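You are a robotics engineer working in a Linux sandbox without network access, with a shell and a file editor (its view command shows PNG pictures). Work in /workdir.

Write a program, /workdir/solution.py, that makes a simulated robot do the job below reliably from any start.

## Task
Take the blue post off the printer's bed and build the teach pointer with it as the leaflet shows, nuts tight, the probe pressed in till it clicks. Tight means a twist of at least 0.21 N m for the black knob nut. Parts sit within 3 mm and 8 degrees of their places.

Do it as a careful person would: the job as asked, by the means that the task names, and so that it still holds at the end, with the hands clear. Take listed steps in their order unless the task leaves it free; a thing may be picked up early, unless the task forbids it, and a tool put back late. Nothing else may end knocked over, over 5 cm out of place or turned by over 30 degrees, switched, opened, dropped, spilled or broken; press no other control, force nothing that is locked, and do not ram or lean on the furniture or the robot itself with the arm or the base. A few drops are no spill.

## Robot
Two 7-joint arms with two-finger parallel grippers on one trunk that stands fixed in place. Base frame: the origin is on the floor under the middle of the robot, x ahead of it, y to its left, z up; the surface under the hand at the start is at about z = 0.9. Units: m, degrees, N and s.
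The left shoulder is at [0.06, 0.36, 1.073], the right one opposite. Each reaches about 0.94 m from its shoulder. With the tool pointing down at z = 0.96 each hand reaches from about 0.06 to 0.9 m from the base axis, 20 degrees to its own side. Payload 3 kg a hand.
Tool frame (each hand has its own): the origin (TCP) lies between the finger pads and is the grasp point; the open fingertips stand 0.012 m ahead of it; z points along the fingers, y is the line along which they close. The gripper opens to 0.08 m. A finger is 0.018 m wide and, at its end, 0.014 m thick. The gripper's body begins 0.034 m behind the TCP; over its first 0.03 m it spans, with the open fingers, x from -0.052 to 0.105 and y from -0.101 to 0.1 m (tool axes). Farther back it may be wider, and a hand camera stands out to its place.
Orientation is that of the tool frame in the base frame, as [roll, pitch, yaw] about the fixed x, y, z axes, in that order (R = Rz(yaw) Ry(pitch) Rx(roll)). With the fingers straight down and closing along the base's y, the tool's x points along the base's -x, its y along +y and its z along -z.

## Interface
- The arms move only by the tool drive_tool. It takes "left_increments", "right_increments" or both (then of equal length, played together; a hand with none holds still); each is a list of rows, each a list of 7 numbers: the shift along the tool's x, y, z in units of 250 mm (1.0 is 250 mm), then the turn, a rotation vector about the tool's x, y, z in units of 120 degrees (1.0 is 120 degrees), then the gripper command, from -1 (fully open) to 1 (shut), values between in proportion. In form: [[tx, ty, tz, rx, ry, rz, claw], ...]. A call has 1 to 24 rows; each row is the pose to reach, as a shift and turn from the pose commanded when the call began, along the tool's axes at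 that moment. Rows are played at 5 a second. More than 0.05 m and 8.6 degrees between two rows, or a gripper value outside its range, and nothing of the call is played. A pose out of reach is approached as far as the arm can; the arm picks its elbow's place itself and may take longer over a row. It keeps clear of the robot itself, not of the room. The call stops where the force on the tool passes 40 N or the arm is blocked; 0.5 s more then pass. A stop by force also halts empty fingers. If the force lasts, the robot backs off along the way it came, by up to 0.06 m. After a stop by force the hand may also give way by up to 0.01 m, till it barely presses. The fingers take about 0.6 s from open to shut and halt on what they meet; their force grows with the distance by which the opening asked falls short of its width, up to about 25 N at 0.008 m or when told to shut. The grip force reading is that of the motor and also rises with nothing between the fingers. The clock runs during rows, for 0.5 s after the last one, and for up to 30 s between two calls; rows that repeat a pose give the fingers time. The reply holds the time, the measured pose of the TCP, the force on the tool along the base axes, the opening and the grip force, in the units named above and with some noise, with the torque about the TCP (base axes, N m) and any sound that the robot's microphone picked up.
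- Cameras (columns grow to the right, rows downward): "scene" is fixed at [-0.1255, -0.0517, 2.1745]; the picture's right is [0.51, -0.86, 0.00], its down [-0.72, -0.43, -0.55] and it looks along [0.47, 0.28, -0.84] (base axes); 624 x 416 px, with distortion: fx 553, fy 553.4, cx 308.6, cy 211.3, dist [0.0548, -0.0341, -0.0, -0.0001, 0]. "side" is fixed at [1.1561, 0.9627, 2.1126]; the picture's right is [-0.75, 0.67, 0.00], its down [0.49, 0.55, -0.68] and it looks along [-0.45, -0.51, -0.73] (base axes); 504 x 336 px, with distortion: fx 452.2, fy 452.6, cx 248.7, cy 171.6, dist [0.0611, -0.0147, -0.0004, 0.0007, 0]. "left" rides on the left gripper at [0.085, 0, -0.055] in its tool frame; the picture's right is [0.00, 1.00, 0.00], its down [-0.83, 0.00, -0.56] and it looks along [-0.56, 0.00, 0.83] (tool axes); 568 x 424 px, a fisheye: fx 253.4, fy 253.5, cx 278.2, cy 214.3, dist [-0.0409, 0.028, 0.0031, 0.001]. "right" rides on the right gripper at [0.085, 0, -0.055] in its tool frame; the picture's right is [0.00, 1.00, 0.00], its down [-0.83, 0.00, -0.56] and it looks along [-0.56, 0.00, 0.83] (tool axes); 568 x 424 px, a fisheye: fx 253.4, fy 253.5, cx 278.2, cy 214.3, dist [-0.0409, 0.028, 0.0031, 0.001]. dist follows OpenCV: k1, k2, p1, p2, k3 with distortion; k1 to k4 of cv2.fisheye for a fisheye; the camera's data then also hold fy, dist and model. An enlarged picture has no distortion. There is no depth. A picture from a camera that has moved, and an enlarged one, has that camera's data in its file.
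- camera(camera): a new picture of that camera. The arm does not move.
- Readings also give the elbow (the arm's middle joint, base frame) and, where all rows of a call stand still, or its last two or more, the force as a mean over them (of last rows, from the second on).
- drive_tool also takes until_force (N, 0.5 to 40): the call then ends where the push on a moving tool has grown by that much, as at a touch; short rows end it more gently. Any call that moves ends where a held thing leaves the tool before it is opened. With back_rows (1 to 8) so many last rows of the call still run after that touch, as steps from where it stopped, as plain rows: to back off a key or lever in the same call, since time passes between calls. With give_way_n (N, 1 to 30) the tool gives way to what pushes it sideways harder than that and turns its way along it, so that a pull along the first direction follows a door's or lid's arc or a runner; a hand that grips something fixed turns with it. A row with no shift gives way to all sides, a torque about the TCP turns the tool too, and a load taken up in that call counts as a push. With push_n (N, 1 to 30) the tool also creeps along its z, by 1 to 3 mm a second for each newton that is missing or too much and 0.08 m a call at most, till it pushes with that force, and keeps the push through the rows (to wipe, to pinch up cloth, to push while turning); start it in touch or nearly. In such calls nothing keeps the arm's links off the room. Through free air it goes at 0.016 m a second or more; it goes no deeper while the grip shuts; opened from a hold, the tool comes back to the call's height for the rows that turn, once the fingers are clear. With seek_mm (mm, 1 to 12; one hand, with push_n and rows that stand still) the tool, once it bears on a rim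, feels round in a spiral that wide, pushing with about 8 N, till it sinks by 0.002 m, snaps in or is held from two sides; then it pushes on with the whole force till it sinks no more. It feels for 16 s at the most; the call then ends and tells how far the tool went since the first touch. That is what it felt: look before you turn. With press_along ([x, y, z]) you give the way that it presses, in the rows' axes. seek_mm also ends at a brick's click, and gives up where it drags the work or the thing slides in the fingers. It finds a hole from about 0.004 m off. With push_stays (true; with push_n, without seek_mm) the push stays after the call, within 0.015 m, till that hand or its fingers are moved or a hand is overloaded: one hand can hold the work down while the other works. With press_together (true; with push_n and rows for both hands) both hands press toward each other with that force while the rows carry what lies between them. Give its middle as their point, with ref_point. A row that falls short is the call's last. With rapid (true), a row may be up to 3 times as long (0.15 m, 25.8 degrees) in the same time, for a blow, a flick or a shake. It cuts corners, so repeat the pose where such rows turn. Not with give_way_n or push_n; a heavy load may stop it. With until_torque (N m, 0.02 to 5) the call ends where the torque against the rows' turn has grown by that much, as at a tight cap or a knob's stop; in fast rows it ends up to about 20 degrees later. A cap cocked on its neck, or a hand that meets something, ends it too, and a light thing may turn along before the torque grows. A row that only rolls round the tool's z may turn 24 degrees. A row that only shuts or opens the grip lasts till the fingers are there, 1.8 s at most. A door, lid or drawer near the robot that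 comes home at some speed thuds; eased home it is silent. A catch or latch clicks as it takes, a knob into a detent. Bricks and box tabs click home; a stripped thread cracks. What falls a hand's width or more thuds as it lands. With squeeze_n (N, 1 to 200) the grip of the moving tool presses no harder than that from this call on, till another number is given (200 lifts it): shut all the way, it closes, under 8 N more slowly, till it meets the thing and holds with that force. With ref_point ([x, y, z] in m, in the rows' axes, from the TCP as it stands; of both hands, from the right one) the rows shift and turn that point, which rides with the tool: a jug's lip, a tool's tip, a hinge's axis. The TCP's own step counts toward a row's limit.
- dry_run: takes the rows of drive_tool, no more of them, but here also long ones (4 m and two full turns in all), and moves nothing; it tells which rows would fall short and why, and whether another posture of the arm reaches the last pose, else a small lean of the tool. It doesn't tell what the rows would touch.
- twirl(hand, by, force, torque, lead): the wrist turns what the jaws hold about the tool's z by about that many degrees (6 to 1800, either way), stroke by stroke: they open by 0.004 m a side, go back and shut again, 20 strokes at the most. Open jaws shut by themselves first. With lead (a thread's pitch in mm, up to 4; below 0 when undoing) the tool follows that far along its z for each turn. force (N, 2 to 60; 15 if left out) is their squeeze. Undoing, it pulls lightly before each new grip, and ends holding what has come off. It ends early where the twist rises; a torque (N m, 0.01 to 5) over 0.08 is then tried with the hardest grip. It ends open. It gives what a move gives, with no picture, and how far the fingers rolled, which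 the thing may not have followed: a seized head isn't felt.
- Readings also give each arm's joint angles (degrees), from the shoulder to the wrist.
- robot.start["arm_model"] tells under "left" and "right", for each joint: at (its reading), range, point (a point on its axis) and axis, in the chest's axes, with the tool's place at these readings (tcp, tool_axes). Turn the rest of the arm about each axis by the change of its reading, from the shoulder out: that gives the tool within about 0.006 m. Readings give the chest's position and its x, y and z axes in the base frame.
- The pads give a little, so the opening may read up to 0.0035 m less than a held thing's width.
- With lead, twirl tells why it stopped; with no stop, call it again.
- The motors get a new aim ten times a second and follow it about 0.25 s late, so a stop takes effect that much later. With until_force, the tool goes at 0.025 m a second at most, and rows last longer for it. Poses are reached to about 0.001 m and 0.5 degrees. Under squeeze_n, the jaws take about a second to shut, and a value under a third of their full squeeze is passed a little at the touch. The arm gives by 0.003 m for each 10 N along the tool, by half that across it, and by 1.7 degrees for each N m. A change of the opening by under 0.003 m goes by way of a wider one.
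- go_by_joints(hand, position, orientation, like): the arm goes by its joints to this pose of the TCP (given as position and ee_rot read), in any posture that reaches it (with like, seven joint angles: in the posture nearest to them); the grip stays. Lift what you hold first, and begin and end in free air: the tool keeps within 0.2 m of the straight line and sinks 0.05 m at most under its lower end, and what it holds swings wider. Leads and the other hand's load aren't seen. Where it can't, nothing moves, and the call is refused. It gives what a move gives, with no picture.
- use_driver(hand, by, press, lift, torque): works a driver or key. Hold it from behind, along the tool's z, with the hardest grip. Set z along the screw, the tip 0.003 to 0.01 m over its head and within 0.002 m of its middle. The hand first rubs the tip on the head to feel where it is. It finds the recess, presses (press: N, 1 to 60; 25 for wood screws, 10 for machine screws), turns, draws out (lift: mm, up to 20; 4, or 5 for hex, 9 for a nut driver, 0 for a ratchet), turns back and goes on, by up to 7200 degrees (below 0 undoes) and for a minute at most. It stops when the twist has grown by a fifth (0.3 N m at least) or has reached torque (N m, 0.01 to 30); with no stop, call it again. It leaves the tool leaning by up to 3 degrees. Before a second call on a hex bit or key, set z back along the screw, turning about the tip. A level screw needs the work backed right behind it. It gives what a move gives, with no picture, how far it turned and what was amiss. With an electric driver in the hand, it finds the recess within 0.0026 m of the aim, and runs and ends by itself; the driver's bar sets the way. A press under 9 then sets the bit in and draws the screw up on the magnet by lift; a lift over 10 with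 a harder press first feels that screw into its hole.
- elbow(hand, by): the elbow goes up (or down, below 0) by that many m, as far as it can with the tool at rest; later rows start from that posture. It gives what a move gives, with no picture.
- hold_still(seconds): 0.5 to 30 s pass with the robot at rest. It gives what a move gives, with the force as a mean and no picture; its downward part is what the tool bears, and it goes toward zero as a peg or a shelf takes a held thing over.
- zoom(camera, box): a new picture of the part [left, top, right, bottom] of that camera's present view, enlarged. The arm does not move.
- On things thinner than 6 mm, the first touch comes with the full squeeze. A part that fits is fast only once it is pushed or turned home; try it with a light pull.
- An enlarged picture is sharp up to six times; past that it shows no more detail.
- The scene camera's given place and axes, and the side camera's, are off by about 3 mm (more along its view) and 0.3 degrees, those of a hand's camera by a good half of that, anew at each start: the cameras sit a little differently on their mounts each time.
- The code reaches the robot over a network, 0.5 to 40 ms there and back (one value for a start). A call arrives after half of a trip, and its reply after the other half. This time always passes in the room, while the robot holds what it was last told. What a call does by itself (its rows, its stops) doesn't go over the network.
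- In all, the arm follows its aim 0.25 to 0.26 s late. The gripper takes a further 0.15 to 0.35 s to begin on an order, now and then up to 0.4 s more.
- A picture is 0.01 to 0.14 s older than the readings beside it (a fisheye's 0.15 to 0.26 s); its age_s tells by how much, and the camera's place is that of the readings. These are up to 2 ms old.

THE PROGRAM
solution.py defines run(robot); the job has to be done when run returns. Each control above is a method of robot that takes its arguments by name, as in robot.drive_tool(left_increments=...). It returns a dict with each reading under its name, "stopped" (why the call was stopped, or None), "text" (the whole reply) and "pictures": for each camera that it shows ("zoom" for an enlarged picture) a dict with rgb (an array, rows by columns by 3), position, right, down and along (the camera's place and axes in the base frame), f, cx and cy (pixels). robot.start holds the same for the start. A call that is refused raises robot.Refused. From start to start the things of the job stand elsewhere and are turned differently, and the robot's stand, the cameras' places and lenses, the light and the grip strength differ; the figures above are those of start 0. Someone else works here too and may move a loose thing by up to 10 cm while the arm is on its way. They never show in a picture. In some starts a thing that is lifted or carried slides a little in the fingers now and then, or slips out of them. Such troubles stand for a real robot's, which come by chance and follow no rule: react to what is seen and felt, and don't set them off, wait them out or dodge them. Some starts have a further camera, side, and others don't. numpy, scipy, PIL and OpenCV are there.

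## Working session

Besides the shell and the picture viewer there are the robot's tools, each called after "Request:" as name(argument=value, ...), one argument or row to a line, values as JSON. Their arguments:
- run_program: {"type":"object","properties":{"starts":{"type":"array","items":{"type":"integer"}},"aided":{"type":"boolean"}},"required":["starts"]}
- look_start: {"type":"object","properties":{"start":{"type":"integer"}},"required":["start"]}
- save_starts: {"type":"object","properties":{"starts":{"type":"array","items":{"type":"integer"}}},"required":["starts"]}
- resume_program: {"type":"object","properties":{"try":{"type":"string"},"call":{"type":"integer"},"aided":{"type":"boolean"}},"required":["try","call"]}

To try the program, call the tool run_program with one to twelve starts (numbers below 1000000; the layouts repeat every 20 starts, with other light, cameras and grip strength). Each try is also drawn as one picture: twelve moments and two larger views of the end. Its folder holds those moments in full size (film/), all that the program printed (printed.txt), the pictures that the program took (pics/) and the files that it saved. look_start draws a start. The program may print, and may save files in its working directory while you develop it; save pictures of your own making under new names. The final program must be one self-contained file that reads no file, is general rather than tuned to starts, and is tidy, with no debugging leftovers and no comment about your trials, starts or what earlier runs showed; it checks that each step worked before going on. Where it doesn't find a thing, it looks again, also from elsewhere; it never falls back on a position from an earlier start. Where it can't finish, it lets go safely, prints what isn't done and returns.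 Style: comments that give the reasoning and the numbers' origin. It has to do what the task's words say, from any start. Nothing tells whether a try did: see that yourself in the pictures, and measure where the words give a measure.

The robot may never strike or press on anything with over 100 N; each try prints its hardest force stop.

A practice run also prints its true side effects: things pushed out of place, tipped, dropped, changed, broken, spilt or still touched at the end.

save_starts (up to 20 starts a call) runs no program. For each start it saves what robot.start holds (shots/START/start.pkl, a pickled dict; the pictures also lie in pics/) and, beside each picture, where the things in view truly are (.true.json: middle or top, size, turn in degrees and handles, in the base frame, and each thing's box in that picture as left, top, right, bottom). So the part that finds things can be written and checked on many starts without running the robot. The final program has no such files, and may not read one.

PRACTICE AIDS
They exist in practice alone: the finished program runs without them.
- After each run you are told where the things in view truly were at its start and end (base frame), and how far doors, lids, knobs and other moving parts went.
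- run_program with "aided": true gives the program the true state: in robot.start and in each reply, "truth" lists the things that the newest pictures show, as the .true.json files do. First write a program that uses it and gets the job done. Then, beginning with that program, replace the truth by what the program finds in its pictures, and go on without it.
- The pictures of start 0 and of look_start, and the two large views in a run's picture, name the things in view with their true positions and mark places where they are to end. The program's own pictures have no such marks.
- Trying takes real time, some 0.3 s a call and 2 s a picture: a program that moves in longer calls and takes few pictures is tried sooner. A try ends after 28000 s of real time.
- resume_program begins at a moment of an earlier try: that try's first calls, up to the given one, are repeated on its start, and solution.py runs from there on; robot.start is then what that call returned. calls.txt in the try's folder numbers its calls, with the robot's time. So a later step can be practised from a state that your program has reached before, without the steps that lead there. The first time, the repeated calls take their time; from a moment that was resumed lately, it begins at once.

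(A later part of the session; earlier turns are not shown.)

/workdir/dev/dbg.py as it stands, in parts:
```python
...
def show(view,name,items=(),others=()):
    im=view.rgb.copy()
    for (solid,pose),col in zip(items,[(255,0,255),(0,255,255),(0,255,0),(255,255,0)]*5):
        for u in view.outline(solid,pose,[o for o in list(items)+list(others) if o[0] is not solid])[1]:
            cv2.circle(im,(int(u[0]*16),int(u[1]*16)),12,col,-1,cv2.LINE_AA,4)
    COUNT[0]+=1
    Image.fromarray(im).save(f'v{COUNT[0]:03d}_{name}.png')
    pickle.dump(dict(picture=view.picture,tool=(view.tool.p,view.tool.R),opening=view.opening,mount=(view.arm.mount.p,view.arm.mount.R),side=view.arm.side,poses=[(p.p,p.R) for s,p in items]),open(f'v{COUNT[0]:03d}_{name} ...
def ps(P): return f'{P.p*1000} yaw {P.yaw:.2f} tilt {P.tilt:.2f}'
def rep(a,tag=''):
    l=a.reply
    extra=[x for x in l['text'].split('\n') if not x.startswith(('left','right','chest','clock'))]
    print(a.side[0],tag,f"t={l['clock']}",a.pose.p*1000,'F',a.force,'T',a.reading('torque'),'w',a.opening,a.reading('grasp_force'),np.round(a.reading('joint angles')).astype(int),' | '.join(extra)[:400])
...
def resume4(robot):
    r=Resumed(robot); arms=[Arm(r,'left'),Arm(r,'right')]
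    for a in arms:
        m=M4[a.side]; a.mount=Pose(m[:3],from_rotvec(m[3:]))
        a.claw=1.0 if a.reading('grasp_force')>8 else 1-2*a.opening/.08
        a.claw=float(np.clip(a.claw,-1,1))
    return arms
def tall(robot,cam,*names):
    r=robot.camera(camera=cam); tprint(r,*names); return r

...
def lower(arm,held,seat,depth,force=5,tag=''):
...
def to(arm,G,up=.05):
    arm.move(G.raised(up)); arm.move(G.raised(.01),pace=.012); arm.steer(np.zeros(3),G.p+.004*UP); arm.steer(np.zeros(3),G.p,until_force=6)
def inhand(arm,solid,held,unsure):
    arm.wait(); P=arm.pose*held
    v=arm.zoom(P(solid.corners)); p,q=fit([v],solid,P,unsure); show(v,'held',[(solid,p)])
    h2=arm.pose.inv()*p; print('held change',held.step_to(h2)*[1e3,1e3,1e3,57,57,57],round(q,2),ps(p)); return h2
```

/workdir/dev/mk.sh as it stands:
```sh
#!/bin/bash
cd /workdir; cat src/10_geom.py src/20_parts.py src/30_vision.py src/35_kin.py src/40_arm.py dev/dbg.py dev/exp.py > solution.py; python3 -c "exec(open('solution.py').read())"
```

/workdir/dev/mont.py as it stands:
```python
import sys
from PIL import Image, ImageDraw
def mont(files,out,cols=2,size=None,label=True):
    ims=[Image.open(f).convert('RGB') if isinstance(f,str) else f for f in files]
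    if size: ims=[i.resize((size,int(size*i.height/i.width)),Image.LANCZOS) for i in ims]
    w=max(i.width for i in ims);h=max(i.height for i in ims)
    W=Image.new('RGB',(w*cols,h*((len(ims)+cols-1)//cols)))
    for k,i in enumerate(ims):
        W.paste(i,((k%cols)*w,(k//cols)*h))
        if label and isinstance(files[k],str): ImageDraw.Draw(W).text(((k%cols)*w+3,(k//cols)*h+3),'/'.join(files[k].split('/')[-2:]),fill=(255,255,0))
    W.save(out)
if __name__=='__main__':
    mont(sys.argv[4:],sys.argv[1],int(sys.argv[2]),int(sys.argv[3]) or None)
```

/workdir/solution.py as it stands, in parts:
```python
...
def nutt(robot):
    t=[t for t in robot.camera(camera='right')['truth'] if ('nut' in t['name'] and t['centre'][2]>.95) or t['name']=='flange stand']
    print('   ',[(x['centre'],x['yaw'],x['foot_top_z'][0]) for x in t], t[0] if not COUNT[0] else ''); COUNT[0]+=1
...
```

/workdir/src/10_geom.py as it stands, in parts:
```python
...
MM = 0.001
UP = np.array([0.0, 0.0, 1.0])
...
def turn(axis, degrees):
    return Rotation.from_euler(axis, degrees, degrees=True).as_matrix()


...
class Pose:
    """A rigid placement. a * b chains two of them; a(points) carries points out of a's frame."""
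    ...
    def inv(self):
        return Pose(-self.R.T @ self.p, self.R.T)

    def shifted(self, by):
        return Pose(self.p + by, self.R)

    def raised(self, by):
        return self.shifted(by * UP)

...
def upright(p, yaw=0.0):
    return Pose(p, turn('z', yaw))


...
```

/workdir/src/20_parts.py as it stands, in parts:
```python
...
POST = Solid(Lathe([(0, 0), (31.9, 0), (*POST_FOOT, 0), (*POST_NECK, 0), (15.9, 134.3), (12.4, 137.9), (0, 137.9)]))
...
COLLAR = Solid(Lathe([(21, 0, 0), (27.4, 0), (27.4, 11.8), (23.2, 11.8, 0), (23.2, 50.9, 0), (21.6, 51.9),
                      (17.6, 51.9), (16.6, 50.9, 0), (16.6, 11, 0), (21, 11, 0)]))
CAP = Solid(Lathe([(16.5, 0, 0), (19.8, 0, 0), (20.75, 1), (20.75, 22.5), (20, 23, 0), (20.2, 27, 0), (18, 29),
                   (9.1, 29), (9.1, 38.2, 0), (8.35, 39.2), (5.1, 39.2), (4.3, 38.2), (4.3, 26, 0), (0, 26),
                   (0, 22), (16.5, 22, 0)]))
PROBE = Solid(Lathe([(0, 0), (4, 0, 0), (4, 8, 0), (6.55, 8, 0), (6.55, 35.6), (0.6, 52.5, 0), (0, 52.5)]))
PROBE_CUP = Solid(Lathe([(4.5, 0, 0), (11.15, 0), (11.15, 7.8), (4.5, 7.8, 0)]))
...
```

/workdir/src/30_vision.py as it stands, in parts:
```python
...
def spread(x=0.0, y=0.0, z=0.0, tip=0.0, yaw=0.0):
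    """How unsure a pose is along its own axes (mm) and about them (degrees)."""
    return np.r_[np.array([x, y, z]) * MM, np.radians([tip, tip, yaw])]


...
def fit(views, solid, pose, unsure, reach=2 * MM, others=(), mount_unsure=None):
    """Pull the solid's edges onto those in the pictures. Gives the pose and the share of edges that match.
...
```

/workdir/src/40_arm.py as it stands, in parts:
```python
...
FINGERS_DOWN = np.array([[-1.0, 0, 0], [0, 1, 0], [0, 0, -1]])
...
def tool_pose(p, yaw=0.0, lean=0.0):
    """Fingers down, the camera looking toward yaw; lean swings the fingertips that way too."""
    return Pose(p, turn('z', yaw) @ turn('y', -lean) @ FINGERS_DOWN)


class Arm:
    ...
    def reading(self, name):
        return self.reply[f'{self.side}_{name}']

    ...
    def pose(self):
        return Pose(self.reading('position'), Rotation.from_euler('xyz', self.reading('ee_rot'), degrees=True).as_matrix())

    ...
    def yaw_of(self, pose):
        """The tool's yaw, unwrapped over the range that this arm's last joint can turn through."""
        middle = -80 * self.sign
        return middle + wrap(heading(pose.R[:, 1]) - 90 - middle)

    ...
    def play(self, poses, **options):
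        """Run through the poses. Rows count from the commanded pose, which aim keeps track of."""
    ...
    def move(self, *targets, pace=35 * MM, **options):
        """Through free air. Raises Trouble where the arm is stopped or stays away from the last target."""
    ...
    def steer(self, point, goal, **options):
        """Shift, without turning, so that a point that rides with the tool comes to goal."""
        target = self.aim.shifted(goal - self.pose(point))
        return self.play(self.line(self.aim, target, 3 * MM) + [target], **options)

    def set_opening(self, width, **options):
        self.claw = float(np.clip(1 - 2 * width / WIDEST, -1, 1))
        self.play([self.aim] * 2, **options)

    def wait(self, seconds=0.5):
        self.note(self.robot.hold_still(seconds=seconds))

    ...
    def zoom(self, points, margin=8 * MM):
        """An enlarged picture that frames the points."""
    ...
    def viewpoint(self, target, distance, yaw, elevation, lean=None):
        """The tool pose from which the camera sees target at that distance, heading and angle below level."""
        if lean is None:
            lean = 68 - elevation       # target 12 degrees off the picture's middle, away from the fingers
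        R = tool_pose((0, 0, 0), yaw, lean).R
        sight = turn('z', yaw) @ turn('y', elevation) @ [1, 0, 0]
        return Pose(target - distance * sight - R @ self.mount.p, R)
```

```bash
cd /workdir; cat > dev/exp.py <<'E'
def nutt(robot):
    t=[t for t in robot.camera(camera='right')['truth'] if ('nut' in t['name'] and t['centre'][2]>.95) or t['name']=='flange stand']
    return [(x['centre'],x['yaw']) for x in t]
def about(P,c,deg,dz=0): 
    R=turn('z',deg); return Pose(c+R@(P.p-c)+dz*UP,R@P.R)
def measure(arm,solid,guess,yaw,others=(),unsure=spread(3,3,.3,0,0),el=(50,60)):
    vs=[]
    for dy,e in zip((-35,35),el):
        arm.move(arm.viewpoint(guess(solid.middle),.24,yaw+dy,e)); arm.wait(); vs.append(arm.zoom(guess(solid.corners)))
    p,q=fit(vs,solid,guess,unsure,reach=3*MM,others=others); print('meas',ps(p),round(q,2))
    for v in vs: show(v,'m',[(solid,p)],others)
    return p
def run(robot):
    L,R=resume4(robot)
    c=np.array([.5507,-.0308,0])
    G=tool_pose([c[0],c[1],1.0],90,20)
    for lim in [.4,.22,.24,.26,.28,.22,.24,.26,.28,.22,.24,.26,.28]:
        R.claw=1-2*.036/.08
        R.play([about(G,c,a) for a in np.linspace(R.yaw_of(R.aim)-90,30,8)[1:]],rapid=True); R.set_opening(0); S=R.aim
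        st=R.play([about(S,c,-a) for a in np.linspace(0,48,17)[1:]],until_torque=lim)
        print(lim,round(R.yaw_of(R.pose),1),R.reading('torque')[2],(st or '')[:17],nutt(robot))
        R.set_opening(.036)
    R.move(R.aim.shifted(np.array([0,-.03,.06]))); R.move(R.aim.raised(.12))
    post=measure(R,POST,upright([.5515,.0268,.942]),60,unsure=spread(3,3,.3,.3,0))
    col=measure(R,COLLAR,upright([.614,-.286,.9]),0)
    R.set_opening(.07)
    G=tool_pose(col([0,0,.0519+.004]),0); to(R,G); R.set_opening(0); rep(R,'grip')
    held=R.pose.inv()*col
    R.move(R.aim.raised(.23)); held=inhand(R,COLLAR,held,spread(2,2,2,2,0))
    top=post([0,0,POST.height])
    R.move(tool_pose(top+[0,0,.075],0))
    lower(R,held,upright(top-[0,0,.004]),.004,tag='collar entered')
    tip=held.p
    for h in [.02,.04,.06,.075,.085,.088]:
        st=R.steer(tip,top-h*UP,until_force=6); print(h,(R.pose(tip)-top)*1000,R.force,st)
        if st: break
    tall(robot,'right','grip collar')
    R.set_opening(.06); rep(R,'let go'); R.move(R.aim.raised(.1)); tall(robot,'right','grip collar','flange stand')
E
sh dev/mk.sh
```

```text
(no output)
```

Request:
resume_program(
  try="017_start4",
  call=352,
  aided=true,
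)

```text
start 4: the program ran to its end; ended at 657 s after 112 calls; force stops 0; side effects: none; picture: runs/020_start4/film.png
truly, at the start (base frame, m): blue printed part middle [0.848, 0.067, 1.058], turned 113.0 degrees; pin adapter middle [0.5, 0.22, 0.915], turned -70.0 degrees; clamp yoke middle [0.585, 0.19, 0.919], turned -90.0 degrees; grip collar middle [0.614, -0.286, 0.926], turned 23.0 degrees; nose cap middle [0.665, 0.231, 0.919], turned -56.0 degrees; tip guard middle [0.661, -0.086, 0.923], turned -178.0 degrees; black knob nut middle [0.535, -0.142, 0.913], turned 68.0 degrees; black knob nut middle [0.649, 0.03, 0.911], turned 139.0 degrees; steel probe middle [0.58, -0.175, 0.93], turned -90.0 degrees; print key middle [0.795, -0.212, 1.061], slid to -0.0 (shut 0.0, open 0.003); stop key middle [0.796, -0.249, 1.061], slid to -0.0 (shut 0.0, open 0.003); pointer leaflet middle [0.539, 0.561, 1.033], turned -93.0 degrees; heat key middle [0.795, -0.212, 1.03], slid to -0.0 (shut 0.0, open 0.003); printed gear middle [0.7, 0.4, 0.908], turned -90.0 degrees; feed key middle [0.796, -0.249, 1.03], slid to -0.0 (shut 0.0, open 0.003); printed test cube middle [0.735, 0.31, 0.91], turned 21.0 degrees
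truly, at the end (base frame, m): blue printed part middle [0.553, 0.026, 1.011], turned 149.0 degrees; pin adapter middle [0.552, 0.026, 0.941], turned -91.0 degrees; clamp yoke middle [0.552, 0.026, 0.977], turned -91.0 degrees; grip collar middle [0.553, 0.027, 1.008], turned 23.0 degrees; nose cap middle [0.665, 0.231, 0.919], turned -56.0 degrees; tip guard middle [0.661, -0.086, 0.923], turned -178.0 degrees; black knob nut middle [0.551, -0.032, 0.992], turned 15.0 degrees; black knob nut middle [0.65, 0.031, 0.911], turned 136.0 degrees; steel probe middle [0.581, -0.174, 0.93], turned -90.0 degrees; flange stand middle [0.552, 0.026, 0.946], turned -91.0 degrees; pointer kit tray middle [0.541, 0.031, 0.907], turned -90.0 degrees; hex key middle [0.7, 0.14, 0.902], turned -78.0 degrees; pliers middle [0.723, -0.09, 0.908], turned 82.0 degrees; heat key middle [0.795, -0.212, 1.03], slid to -0.0 (shut 0.0, open 0.003); head cable chain middle [0.899, 0.104, 1.22], slid to 0.0 (shut 0.0, open 0.055); bed key middle [0.795, -0.212, 0.999], slid to -0.0 (shut 0.0, open 0.003)
truly, parts that move: print key slides from 0 (shut) to 3 (open) mm: -0 at the start, -0 to -0 on the way, -0 at the end; stop key slides from 0 (shut) to 3 (open) mm: -0 at the start, -0 to -0 on the way, -0 at the end; heat key slides from 0 (shut) to 3 (open) mm: -0 at the start, -0 to -0 on the way, -0 at the end; feed key slides from 0 (shut) to 3 (open) mm: -0 at the start, -0 to -0 on the way, -0 at the end; print bed slides from 0 (shut) to 170 (open) mm: 170 at the start, 170 to 170 on the way, 170 at the end; bed cable chain slides from 0 (shut) to 85 (open) mm: 85 at the start, 85 to 85 on the way, 85 at the end; head cable chain slides from 0 (shut) to 55 (open) mm: 0 at the start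, 0 to 0 on the way, 0 at the end; bed key slides from 0 (shut) to 3 (open) mm: -0 at the start, -0 to -0 on the way, -0 at the end
2], 21.0), ([0.551, 0.027, 0.946], -90.0)]
0.22 72.4 0.14  [([0.551, -0.031, 0.992], 20.0), ([0.551, 0.027, 0.946], -90.0)]
0.24 72.0 0.07  [([0.551, -0.031, 0.992], 19.0), ([0.551, 0.027, 0.946], -90.0)]
0.26 119.5 -0.05 stopped in row 2  [([0.551, -0.031, 0.992], 18.0), ([0.551, 0.027, 0.946], -90.0)]
0.28 119.1 -0.06 stopped in row 2  [([0.551, -0.031, 0.992], 18.0), ([0.551, 0.027, 0.946], -90.0)]
0.22 119.0 -0.07 stopped in row 2  [([0.551, -0.032, 0.992], 17.0), ([0.551, 0.026, 0.946], -91.0)]
0.24 119.5 -0.05 stopped in row 2  [([0.551, -0.032, 0.992], 17.0), ([0.551, 0.026, 0.946], -91.0)]
0.26 71.9 0.03  [([0.551, -0.032, 0.992], 16.0), ([0.551, 0.026, 0.946], -91.0)]
0.28 72.0 -0.03  [([0.551, -0.032, 0.992], 15.0), ([0.551, 0.026, 0.946], -91.0)]
0.22 117.0 -0.02 stopped in row 3  [([0.551, -0.032, 0.992], 15.0), ([0.552, 0.026, 0.946], -91.0)]
0.24 118.3 -0.2 stopped in row 2  [([0.551, -0.032, 0.992], 15.0), ([0.552, 0.026, 0.946], -91.0)]
0.26 117.0 -0.03 stopped in row 3  [([0.551, -0.032, 0.992], 15.0), ([0.552, 0.026, 0.946], -91.0)]
0.28 72.2 0.06  [([0.551, -0.032, 0.992], 15.0), ([0.552, 0.026, 0.946], -91.0)]
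meas [552.54  26.56 942.16] yaw -0.00 tilt 0.00 0.71
meas [ 614.01 -286.29  900.16] yaw 0.00 tilt 0.00 0.64
r grip t=627.1 [ 614.4 -286.5  955.8] F [-0.4  0.7  0.1] T [0.0, 0.0, -0.03] w 0.0445 22.2 [-35  14  43 124 -13  47  17] 
held change [-0.24 -0.1   1.04 -0.33  0.29  0.  ] 0.79 [ 614.08 -289.3  1130.5 ] yaw 0.00 tilt 0.39
  e [ 0.55  0.75 14.04]  e [-0.45  0.35  9.44]  e [0.25 0.15 6.54]  f [0.35 0.15 6.74]  f [ 0.35 -0.05  7.74]  f [ 0.35 -0.05  7.74]  f [0.25 0.05 6.44]
  d [-0.15  0.05  3.64] [ 0.3  0.3 -0.3]  d [-0.65  0.85 -1.36] [ 0.5  0.6 -0.3]  d [ 0.55 -0.85 -5.36] [ 0.3  0.2 -0.9]
r collar entered t=644.0 [ 553.8   25.3 1125.3] F [ 0.3  0.2 -0.9] T [0.02, 0.01, 0.0] w 0.0445 22.0 [-10  20  56  94 -17  75  48] 
0.02 [ -0.65   0.05 -19.96] [0.4 0.5 0.2] None
0.04 [  0.55   0.05 -39.96] [-0.2 -0.3 -0.4] None
0.06 [  0.75   0.95 -59.96] [-0.4 -1.1  0.6] None
0.075 [ -0.55  -0.15 -74.76] [ 0.3 -0.2 -1.1] None
0.085 [ -0.65  -0.45 -84.86] [ 0.   0.4 -0.9] None
0.088 [  0.75   0.15 -87.76] [-1.8  0.4  0.1] None
   TRUE grip collar [0.553, 0.026, 1.017] 23.0 0 [0.991, 1.043]
r let go t=655.8 [ 554.2   26.3 1046.9] F [0.1 0.  0.5] T [-0.03, 0.02, 0.02] w 0.0596 0.1 [-10  23  54 102 -21  65  51] 
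   TRUE grip collar [0.553, 0.027, 1.008] 23.0 0 [0.982, 1.034]
   TRUE flange stand [0.552, 0.026, 0.946] -91.0 0 [0.904, 0.989]
```

```bash
cd /workdir; tail -2 runs/020_start4/calls.txt; cat > dev/exp.py <<'E'
def measure(arm,solid,guess,yaw,others=(),unsure=spread(3,3,.3,0,0),el=(50,60)):
    vs=[]
    for dy,e in zip((-35,35),el):
        arm.move(arm.viewpoint(guess(solid.middle),.24,yaw+dy,e)); arm.wait(); vs.append(arm.zoom(guess(solid.corners)))
    p,q=fit(vs,solid,guess,unsure,reach=3*MM,others=others); print('meas',ps(p),round(q,2))
    for v in vs: show(v,'m',[(solid,p)],others)
    return p
def run(robot):
    L,R=resume4(robot)
    c=np.array([.5513,-.032,0])
    G=tool_pose([c[0],c[1],1.008],90,20)
    R.set_opening(.036)
    R.move(R.aim.raised(.03),G.raised(.15).shifted(np.array([0,-.04,0])),G.raised(.03).shifted(np.array([0,-.01,0]))); R.move(G,pace=.005,until_force=5)
    R.set_opening(0); rep(R,'grip')
    for i in range(7):
        R.play([R.aim.raised(-.001),R.aim.raised(-.002)]); print(i,(R.aim.p[2]*1000).round(1),R.pose.p*1000,R.force)
        if R.pose.p[2]<1.0: break
    R.aim=R.aim; R.play([Pose(R.pose.p,R.aim.R)]*2); R.set_opening(.036)
    R.move(R.aim.shifted(np.array([0,-.03,.06]))); R.move(R.aim.raised(.12),tool_pose([.35,-.45,1.25],0))
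    post=upright([.5525,.0266,.9422])
    cap=measure(L,CAP,upright([.665,.231,.9]),-45)
    L.set_opening(.06)
    G=tool_pose(cap([0,0,.0145]),-45); to(L,G); L.set_opening(0); rep(L,'grip')
    held=L.pose.inv()*cap
    L.move(L.aim.raised(.23)); held=inhand(L,CAP,held,spread(2,2,2,2,0))
    top=post([0,0,POST.height])
    L.move(tool_pose(top+[0,0,.05],-45))
    lower(L,held,upright(top-[0,0,.004]),.004,tag='cap entered')
    tip=held.p
    for h in [.012,.016,.020,.024,.028]:
        st=L.steer(tip,top-h*UP,until_force=8); print(h,(L.pose(tip)-top)*1000,L.force,st)
        if st: break
    rep(L,'cap'); tall(robot,'left','nose cap')
    L.set_opening(.06); rep(L,'let go'); L.move(L.aim.raised(.1)); tall(robot,'left','nose cap','flange stand')
    L.move(tool_pose([.35,.45,1.25],-30))
    cup=upright([.5808,-.1743,.904])
    pr=measure(R,PROBE,cup,0,others=[(PROBE_CUP,cup)])
    tall(robot,'right','steel probe')
    R.set_opening(.03)
    G=tool_pose(pr([0,0,.027]),0); to(R,G); R.set_opening(0); rep(R,'grip')
    held=R.pose.inv()*pr
    R.move(R.aim.raised(.02),pace=.004); rep(R,'lift'); R.move(R.aim.raised(.2)); held=inhand(R,PROBE,held,spread(2,2,2,2,0))
    print('HELD',repr(held.p),repr(held.R))
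E
sh dev/mk.sh
```

```text
463 657.1 s drive_tool
464 657.2 s camera
```

Request:
resume_program(
  try="020_start4",
  call=464,
  aided=true,
)

```text
start 4: the program crashed; ended at 686 s after 19 calls; force stops 1, the hardest at 46 N; side effects: tp leaflet is still touched; picture: runs/021_start4/film.png
truly, at the start (base frame, m): blue printed part middle [0.848, 0.067, 1.058], turned 113.0 degrees; pin adapter middle [0.5, 0.22, 0.915], turned -70.0 degrees; clamp yoke middle [0.585, 0.19, 0.919], turned -90.0 degrees; grip collar middle [0.614, -0.286, 0.926], turned 23.0 degrees; nose cap middle [0.665, 0.231, 0.919], turned -56.0 degrees; tip guard middle [0.661, -0.086, 0.923], turned -178.0 degrees; black knob nut middle [0.535, -0.142, 0.913], turned 68.0 degrees; black knob nut middle [0.649, 0.03, 0.911], turned 139.0 degrees; steel probe middle [0.58, -0.175, 0.93], turned -90.0 degrees; print key middle [0.795, -0.212, 1.061], slid to -0.0 (shut 0.0, open 0.003); stop key middle [0.796, -0.249, 1.061], slid to -0.0 (shut 0.0, open 0.003); pointer leaflet middle [0.539, 0.561, 1.033], turned -93.0 degrees; heat key middle [0.795, -0.212, 1.03], slid to -0.0 (shut 0.0, open 0.003); printed gear middle [0.7, 0.4, 0.908], turned -90.0 degrees; feed key middle [0.796, -0.249, 1.03], slid to -0.0 (shut 0.0, open 0.003); printed test cube middle [0.735, 0.31, 0.91], turned 21.0 degrees
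truly, at the end (base frame, m): blue printed part middle [0.553, 0.026, 1.011], turned 149.0 degrees; pin adapter middle [0.553, 0.026, 0.941], turned -91.0 degrees; clamp yoke middle [0.553, 0.027, 0.977], turned -91.0 degrees; grip collar middle [0.553, 0.027, 1.008], turned 23.0 degrees; nose cap middle [0.665, 0.231, 0.919], turned -56.0 degrees; tip guard middle [0.661, -0.086, 0.923], turned -178.0 degrees; black knob nut middle [0.551, -0.032, 0.992], turned 15.0 degrees; black knob nut middle [0.65, 0.031, 0.911], turned 136.0 degrees; steel probe middle [0.581, -0.174, 0.93], turned -90.0 degrees; pointer leaflet middle [0.539, 0.516, 1.038], turned -72.0 degrees; printed gear middle [0.7, 0.4, 0.908], turned -90.0 degrees; printed test cube middle [0.735, 0.31, 0.91], turned 21.0 degrees; printed gear middle [0.748, 0.445, 0.908], turned -53.0 degrees; hex key middle [0.7, 0.14, 0.902], turned -78.0 degrees; laptop lid middle [0.877, 0.461, 1.026], turned to 128.1 degrees (shut 0.0, open 135.0); failed print middle [0.691, 0.572, 0.913], turned -16.0 degrees
truly, parts that move: print key slides from 0 (shut) to 3 (open) mm: -0 at the start, -0 to -0 on the way, -0 at the end; stop key slides from 0 (shut) to 3 (open) mm: -0 at the start, -0 to -0 on the way, -0 at the end; heat key slides from 0 (shut) to 3 (open) mm: -0 at the start, -0 to -0 on the way, -0 at the end; feed key slides from 0 (shut) to 3 (open) mm: -0 at the start, -0 to -0 on the way, -0 at the end; print bed slides from 0 (shut) to 170 (open) mm: 170 at the start, 170 to 170 on the way, 170 at the end; head cable chain slides from 0 (shut) to 55 (open) mm: 0 at the start, 0 to 0 on the way, 0 at the end; bed key slides from 0 (shut) to 3 (open) mm: -0 at the start, -0 to -0 on the way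, -0 at the end; printer power switch turns from -14 (shut) to 14 (open) degrees: 14 at the start, 14 to 14 on the way, 14 at the end
r grip t=667.8 [ 550.7  -31.3 1007.8] F [-3.1 -0.8  0. ] T [0.03, 0.1, 0.04] w 0.027 22.1 [-23  12  55 123  11  40 -67] 
0 1006.0 [ 550.8  -31.3 1007.8] [-5.8 -2.7  5.8]
1 1004.0 [ 550.8  -31.3 1007.7] [-3.  -0.8  8.4]
2 1002.0 [ 550.9  -31.3 1007.7] [-10.2  -4.   14.5]
3 1000.0 [ 551.1  -31.  1006.9] [-5.2 -1.9 17.9]
4 998.0 [ 551.1  -30.9 1006.5] [-6.3 -2.6 20.2]
5 996.0 [ 551.   -30.8 1002.3] [-5.7  1.  14. ]
6 994.0 [ 551.1  -30.8 1002.2] [-9.3 -2.  18.6]
Traceback (most recent call last):
  File "solution.py", line 735, in run
    cap=measure(L,CAP,upright([.665,.231,.9]),-45)
  File "solution.py", line 718, in measure
    arm.move(arm.viewpoint(guess(solid.middle),.24,yaw+dy,e)); arm.wait(); vs.append(arm.zoom(guess(solid.corners)))
    ~~~~~~~~^^^^^^^^^^^^^^^^^^^^^^^^^^^^^^^^^^^^^^^^^^^^^^^^^
  File "solution.py", line 586, in move
    raise Trouble(f'the {self.side} arm was stopped: {self.reply["stopped"]}')
<run_path>.Trouble: the left arm was stopped: stopped in row 11 (left hand): the force on the tool passed its limit at 46 N (the readings are from after the stop); the commanded pose is now the measured one
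```

```bash
cd /workdir; cat > dev/exp.py <<'E'
def measure(arm,solid,guess,yaw,others=(),unsure=spread(3,3,.3,0,0),el=(50,60)):
    vs=[]
    for dy,e in zip((-25,25),el):
        arm.move(arm.viewpoint(guess(solid.middle),.24,yaw+dy,e)); arm.wait(); vs.append(arm.zoom(guess(solid.corners)))
    p,q=fit(vs,solid,guess,unsure,reach=3*MM,others=others); print('meas',ps(p),round(q,2))
    for v in vs: show(v,'m',[(solid,p)],others)
    return p
def run(robot):
    L,R=resume4(robot)
    R.move(R.aim.raised(.05))
    post=upright([.5525,.0266,.9422])
    cap=upright([.665,.231,.9])
    R.move(tool_pose([.665,.16,1.2],70)); R.move(tool_pose([.665,.2,1.05],70)); R.wait()
    v=R.zoom(cap(CAP.corners)); cap,q=fit([v],CAP,cap,spread(3,3,.3),reach=3*MM); print(ps(cap),q); show(v,'cap',[(CAP,cap)])
    R.set_opening(.06)
    G=tool_pose(cap([0,0,.0145]),70); to(R,G); R.set_opening(0); rep(R,'grip')
    held=R.pose.inv()*cap
    R.move(R.aim.raised(.23)); held=inhand(R,CAP,held,spread(2,2,2,2,0))
    top=post([0,0,POST.height])
    R.move(tool_pose(top+[0,0,.05],70))
    lower(R,held,upright(top-[0,0,.004]),.004,tag='cap entered')
    tip=held.p
    for h in [.012,.016,.020,.024,.028]:
        st=R.steer(tip,top-h*UP,until_force=8); print(h,(R.pose(tip)-top)*1000,R.force,st)
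        if st: break
    rep(R,'cap'); tall(robot,'right','nose cap')
    R.set_opening(.06); rep(R,'let go'); R.move(R.aim.raised(.1)); tall(robot,'right','nose cap','flange stand')
    cup=upright([.5808,-.1743,.904])
    R.move(tool_pose([.55,-.2,1.2],30))
    pr=measure(R,PROBE,cup,0,others=[(PROBE_CUP,cup)])
    tall(robot,'right','steel probe')
    R.set_opening(.03)
    G=tool_pose(pr([0,0,.027]),0); to(R,G); R.set_opening(0); rep(R,'grip')
    held=R.pose.inv()*pr
    R.move(R.aim.raised(.02),pace=.004); rep(R,'lift'); R.move(R.aim.raised(.2)); held=inhand(R,PROBE,held,spread(2,2,2,2,0))
    print('HELD',repr(held.p*1000),repr(held.R))
E
sh dev/mk.sh
```

```text
(no output)
```

Request:
resume_program(
  try="020_start4",
  call=464,
  aided=true,
)

```text
start 4: the program crashed; ended at 663 s after 7 calls; force stops 0; side effects: none; picture: runs/022_start4/film.png
truly, at the start (base frame, m): blue printed part middle [0.848, 0.067, 1.058], turned 113.0 degrees; pin adapter middle [0.5, 0.22, 0.915], turned -70.0 degrees; clamp yoke middle [0.585, 0.19, 0.919], turned -90.0 degrees; grip collar middle [0.614, -0.286, 0.926], turned 23.0 degrees; nose cap middle [0.665, 0.231, 0.919], turned -56.0 degrees; tip guard middle [0.661, -0.086, 0.923], turned -178.0 degrees; black knob nut middle [0.535, -0.142, 0.913], turned 68.0 degrees; black knob nut middle [0.649, 0.03, 0.911], turned 139.0 degrees; steel probe middle [0.58, -0.175, 0.93], turned -90.0 degrees; print key middle [0.795, -0.212, 1.061], slid to -0.0 (shut 0.0, open 0.003); stop key middle [0.796, -0.249, 1.061], slid to -0.0 (shut 0.0, open 0.003); pointer leaflet middle [0.539, 0.561, 1.033], turned -93.0 degrees; heat key middle [0.795, -0.212, 1.03], slid to -0.0 (shut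 0.0, open 0.003); printed gear middle [0.7, 0.4, 0.908], turned -90.0 degrees; feed key middle [0.796, -0.249, 1.03], slid to -0.0 (shut 0.0, open 0.003); printed test cube middle [0.735, 0.31, 0.91], turned 21.0 degrees
truly, at the end (base frame, m): blue printed part middle [0.553, 0.026, 1.011], turned 149.0 degrees; pin adapter middle [0.552, 0.026, 0.941], turned -91.0 degrees; clamp yoke middle [0.552, 0.026, 0.977], turned -91.0 degrees; grip collar middle [0.553, 0.027, 1.008], turned 23.0 degrees; nose cap middle [0.665, 0.231, 0.919], turned -56.0 degrees; tip guard middle [0.661, -0.086, 0.923], turned -178.0 degrees; black knob nut middle [0.551, -0.032, 0.992], turned 15.0 degrees; black knob nut middle [0.65, 0.031, 0.911], turned 136.0 degrees; steel probe middle [0.581, -0.174, 0.93], turned -90.0 degrees; head cable chain middle [0.899, 0.104, 1.22], slid to 0.0 (shut 0.0, open 0.055); flange stand middle [0.552, 0.026, 0.946], turned -91.0 degrees; hex key middle [0.7, 0.14, 0.902], turned -78.0 degrees; pointer kit tray middle [0.541, 0.031, 0.907], turned -90.0 degrees; printer gantry middle [0.948, 0.026, 1.219], slid to 0.0001 (shut 0.0, open 0.168); print bed middle [0.885, 0.03, 0.98], slid to 0.17 (shut 0.0, open 0.17); printed test cube middle [0.735, 0.31, 0.91], turned 21.0 degrees
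truly, parts that move: print key slides from 0 (shut) to 3 (open) mm: -0 at the start, -0 to -0 on the way, -0 at the end; stop key slides from 0 (shut) to 3 (open) mm: -0 at the start, -0 to -0 on the way, -0 at the end; heat key slides from 0 (shut) to 3 (open) mm: -0 at the start, -0 to -0 on the way, -0 at the end; feed key slides from 0 (shut) to 3 (open) mm: -0 at the start, -0 to -0 on the way, -0 at the end; head cable chain slides from 0 (shut) to 55 (open) mm: 0 at the start, 0 to 0 on the way, 0 at the end; bed key slides from 0 (shut) to 3 (open) mm: -0 at the start, -0 to -0 on the way, -0 at the end; printer gantry slides from 0 (shut) to 168 (open) mm: 0.1 at the start, 0.1 to 0.1 on the way, 0.1 at the end; print bed slides from 0 (shut) to 170 (open) mm: 170 at the start, 170 to 170 on the way, 170 at the end
Traceback (most recent call last):
  File "solution.py", line 727, in run
    R.move(tool_pose([.665,.16,1.2],70)); R.move(tool_pose([.665,.2,1.05],70)); R.wait()
    ~~~~~~^^^^^^^^^^^^^^^^^^^^^^^^^^^^^^
  File "solution.py", line 592, in move
    raise Trouble(f'the {self.side} arm does not reach {np.round(targets[-1].p, 3)}')
<run_path>.Trouble: the right arm does not reach [0.67 0.16 1.2 ]
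```

```bash
cd /workdir; python - <<'E'
s=open('dev/exp.py').read()
a=s.index("    R.move(R.aim.raised(.05))"); b=s.index("    cup=upright")
mid=s[a:b].replace("R.move(R.aim.raised(.05))","RR.move(RR.aim.raised(.07),tool_pose([.4,-.4,1.25],0))").replace("tool_pose([.665,.16,1.2],70)","tool_pose([.62,.18,1.3],50)").replace(",70)",",50)").replace("'right'","'left'")
import re
mid=re.sub(r'(?<![A-Za-z.])R(?=[.,)])','L',mid).replace('RR','R')
mid+="    L.move(tool_pose([.55,.18,1.3],0),tool_pose([.35,.45,1.3],-30))\n"
open('dev/exp.py','w').write(s[:a]+mid+s[b:])
print(mid)
E
sh dev/mk.sh
```

```text
    R.move(R.aim.raised(.07),tool_pose([.4,-.4,1.25],0))
    post=upright([.5525,.0266,.9422])
    cap=upright([.665,.231,.9])
    L.move(tool_pose([.62,.18,1.3],50)); L.move(tool_pose([.665,.2,1.05],50)); L.wait()
    v=L.zoom(cap(CAP.corners)); cap,q=fit([v],CAP,cap,spread(3,3,.3),reach=3*MM); print(ps(cap),q); show(v,'cap',[(CAP,cap)])
    L.set_opening(.06)
    G=tool_pose(cap([0,0,.0145]),50); to(L,G); L.set_opening(0); rep(L,'grip')
    held=L.pose.inv()*cap
    L.move(L.aim.raised(.23)); held=inhand(L,CAP,held,spread(2,2,2,2,0))
    top=post([0,0,POST.height])
    L.move(tool_pose(top+[0,0,.05],50))
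    lower(L,held,upright(top-[0,0,.004]),.004,tag='cap entered')
    tip=held.p
    for h in [.012,.016,.020,.024,.028]:
        st=L.steer(tip,top-h*UP,until_force=8); print(h,(L.pose(tip)-top)*1000,L.force,st)
        if st: break
    rep(L,'cap'); tall(robot,'left','nose cap')
    L.set_opening(.06); rep(L,'let go'); L.move(L.aim.raised(.1)); tall(robot,'left','nose cap','flange stand')
    L.move(tool_pose([.55,.18,1.3],0),tool_pose([.35,.45,1.3],-30))
```

Request:
resume_program(
  try="020_start4",
  call=464,
  aided=true,
)

```text
start 4: the program ran to its end; ended at 733 s after 59 calls; force stops 0; side effects: tp probe is still touched; picture: runs/023_start4/film.png
truly, at the start (base frame, m): blue printed part middle [0.848, 0.067, 1.058], turned 113.0 degrees; pin adapter middle [0.5, 0.22, 0.915], turned -70.0 degrees; clamp yoke middle [0.585, 0.19, 0.919], turned -90.0 degrees; grip collar middle [0.614, -0.286, 0.926], turned 23.0 degrees; nose cap middle [0.665, 0.231, 0.919], turned -56.0 degrees; tip guard middle [0.661, -0.086, 0.923], turned -178.0 degrees; black knob nut middle [0.535, -0.142, 0.913], turned 68.0 degrees; black knob nut middle [0.649, 0.03, 0.911], turned 139.0 degrees; steel probe middle [0.58, -0.175, 0.93], turned -90.0 degrees; print key middle [0.795, -0.212, 1.061], slid to -0.0 (shut 0.0, open 0.003); stop key middle [0.796, -0.249, 1.061], slid to -0.0 (shut 0.0, open 0.003); pointer leaflet middle [0.539, 0.561, 1.033], turned -93.0 degrees; heat key middle [0.795, -0.212, 1.03], slid to -0.0 (shut 0.0, open 0.003); printed gear middle [0.7, 0.4, 0.908], turned -90.0 degrees; feed key middle [0.796, -0.249, 1.03], slid to -0.0 (shut 0.0, open 0.003); printed test cube middle [0.735, 0.31, 0.91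], turned 21.0 degrees
truly, at the end (base frame, m): blue printed part middle [0.552, 0.026, 1.011], turned 149.0 degrees; pin adapter middle [0.552, 0.026, 0.941], turned -91.0 degrees; clamp yoke middle [0.552, 0.026, 0.977], turned -91.0 degrees; grip collar middle [0.553, 0.026, 1.008], turned 23.0 degrees; nose cap middle [0.552, 0.026, 1.075], turned -56.0 degrees; tip guard middle [0.661, -0.086, 0.923], turned -178.0 degrees; black knob nut middle [0.551, -0.032, 0.992], turned 15.0 degrees; black knob nut middle [0.65, 0.031, 0.911], turned 136.0 degrees; steel probe middle [0.582, -0.175, 1.149], turned -90.0 degrees; print key middle [0.795, -0.212, 1.061], slid to -0.0 (shut 0.0, open 0.003); heat key middle [0.795, -0.212, 1.03], slid to -0.0 (shut 0.0, open 0.003); feed key middle [0.796, -0.249, 1.03], slid to -0.0 (shut 0.0, open 0.003); bed key middle [0.795, -0.212, 0.999], slid to -0.0 (shut 0.0, open 0.003); home key middle [0.796, -0.249, 0.999], slid to -0.0 (shut 0.0, open 0.003); printer power switch middle [0.794, -0.212, 0.967], turned to 14.0 degrees (shut -14.0, open 14.0); pliers middle [0.723, -0.09, 0.908], turned 82.0 degrees
truly, parts that move: print key slides from 0 (shut) to 3 (open) mm: -0 at the start, -0 to -0 on the way, -0 at the end; stop key slides from 0 (shut) to 3 (open) mm: -0 at the start, -0 to -0 on the way, -0 at the end; heat key slides from 0 (shut) to 3 (open) mm: -0 at the start, -0 to -0 on the way, -0 at the end; feed key slides from 0 (shut) to 3 (open) mm: -0 at the start, -0 to -0 on the way, -0 at the end; head cable chain slides from 0 (shut) to 55 (open) mm: 0 at the start, 0 to 0 on the way, 0 at the end; bed key slides from 0 (shut) to 3 (open) mm: -0 at the start, -0 to -0 on the way, -0 at the end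; printer gantry slides from 0 (shut) to 168 (open) mm: 0.1 at the start, 0.1 to 0.1 on the way, 0.1 at the end; print head slides from 0 (shut) to 110 (open) mm: 0 at the start, 0 to 0 on the way, 0 at the end
[665.36 231.64 899.95] yaw 0.00 tilt 0.00 0.8786885245901639
l grip t=676.9 [665.2 231.  923.5] F [-0.9  0.1  2.3] T [-0.04, 0.02, -0.03] w 0.0397 22.0 [-12  24  25 111 -14  48  71] 
held change [ 0.3  -0.23  1.28  0.39 -0.38  0.  ] 0.82 [ 667.06  231.82 1126.43] yaw 0.50 tilt 0.54
  e [ 0.16  1.52 14.03]  e [-0.64 -0.68  9.03]  e [ 0.46 -1.08  6.53]  f [-0.34  0.42  7.53]  f [-0.04  0.32  6.53]  f [-0.34  0.42  7.93]  f [ 0.56 -0.18  6.83]
  d [-0.04  0.32  3.33] [-0.1  0.5 -0.2]  d [-1.04 -0.78 -0.47] [ 0.3  0.2 -0.6]  d [-0.04  1.32 -5.37] [ 0.  -0.8  0. ]
l cap entered t=695.7 [ 552.    27.5 1093. ] F [ 0.  -0.8  0. ] T [0.01, -0.01, 0.03] w 0.0397 22.2 [  2   8  34 106  -5  67  87] 
0.012 [  0.36  -1.28 -12.37] [-0.3  1.3  0.6] None
0.016 [  0.16   1.22 -15.37] [-0.2 -0.4 -0.4] None
0.02 [  0.46  -1.48 -20.17] [ 0.8  0.2 -0.2] None
0.024 [ -0.31   0.39 -22.87] [ 0.  -0.9  3.8] None
0.028 [ -0.04  -0.08 -22.87] [ 0.2 -0.1  0.1] stopped in row 3 (left hand): the force on the tool changed by as much as was asked; the commanded pose now lies on the row's line, as far along as the tool got
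l cap t=701.2 [ 552.    26.1 1079.5] F [ 0.2 -0.1  0.1] T [-0.02, 0.0, -0.04] w 0.0397 22.4 [  2   9  34 108  -6  65  88] stopped in row 3 (left hand): the force on the tool changed by as much as was asked; the commanded pose now lies on the row's line, as far along as the tool got
   TRUE nose cap [0.552, 0.026, 1.075] -56.0 0 [1.056, 1.095]
l let go t=702.6 [ 552.    26.1 1079.4] F [ 1.1 -0.1 -0.3] T [-0.02, -0.01, 0.01] w 0.0597 0.1 [  2   9  34 108  -6  65  88] 
   TRUE nose cap [0.552, 0.026, 1.075] -56.0 0 [1.056, 1.095]
   TRUE flange stand [0.552, 0.026, 0.946] -91.0 0 [0.904, 0.989]
meas [ 580.47 -174.3   904.04] yaw 0.00 tilt 0.00 0.91
   TRUE steel probe [0.581, -0.174, 0.93] -90.0 0 [0.904, 0.956]
r grip t=727.6 [ 580.4 -174.6  930.9] F [-0.1  0.5 -0.4] T [0.02, 0.02, -0.02] w 0.0123 22.0 [-17  15  37 126 -13  43  28] 
r lift t=729.6 [ 580.1 -173.2  949.6] F [ 0.1 -0.2  0.3] T [-0.01, -0.01, -0.03] w 0.0123 21.9 [-17  12  38 125 -10  46  27] 
held change [ 0.43 -0.08  1.28 -0.32  0.39 -0.  ] 0.8 [ 582.   -174.88 1123.92] yaw -0.00 tilt 0.51
HELD array([-0.55,  0.22, 25.58]) array([[-1.  ,  0.  , -0.01],
       [ 0.  ,  1.  ,  0.01],
       [ 0.01,  0.01, -1.  ]])
```

```bash
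cd /workdir; tail -1 runs/023_start4/calls.txt; python dev/mont.py /tmp/m.png 3 420 runs/023_start4/v*.png; cat > dev/exp.py <<'E'
def measure(arm,solid,guess,yaw,others=(),unsure=spread(3,3,.3,0,0),el=(50,60)):
    vs=[]
    for dy,e in zip((-25,25),el):
        arm.move(arm.viewpoint(guess(solid.middle),.24,yaw+dy,e)); arm.wait(); vs.append(arm.zoom(guess(solid.corners)))
    p,q=fit(vs,solid,guess,unsure,reach=3*MM,others=others); print('meas',ps(p),round(q,2))
    for v in vs: show(v,'m',[(solid,p)],others)
    return p
def run(robot):
    L,R=resume4(robot)
    held=Pose([-.0001,.0002,.0268],FINGERS_DOWN)
    top=np.array([.5523,.0263,1.0952])
    R.move(tool_pose(top+[0,0,.045],0)); R.wait()
    v=R.zoom(np.array([top,top+[0,0,.05]]),.015); show(v,'pre',[(CAP,upright(top-[0,0,.0392])),(PROBE,R.pose*held)])
    tip=held.p
    R.steer(tip,top+.003*UP); print((R.pose(tip)-top)*1000)
    st=R.play([R.aim.raised(-.002*k) for k in range(1,12)],until_force=4); print((R.pose(tip)-top)*1000); rep(R,'touch'); tall(robot,'right','steel probe')
    for k in range(10):
        R.play([R.aim.raised(-.001)]*2); print((R.pose(tip)-top)*1000,end=''); rep(R,'push')
        if k%3==2: tall(robot,'right','steel probe')
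    tall(robot,'right','steel probe','flange stand')
    v=R.zoom(np.array([top,top+[0,0,.05]]),.015); show(v,'post')
E
sh dev/mk.sh
```

```text
523 732.5 s zoom
```

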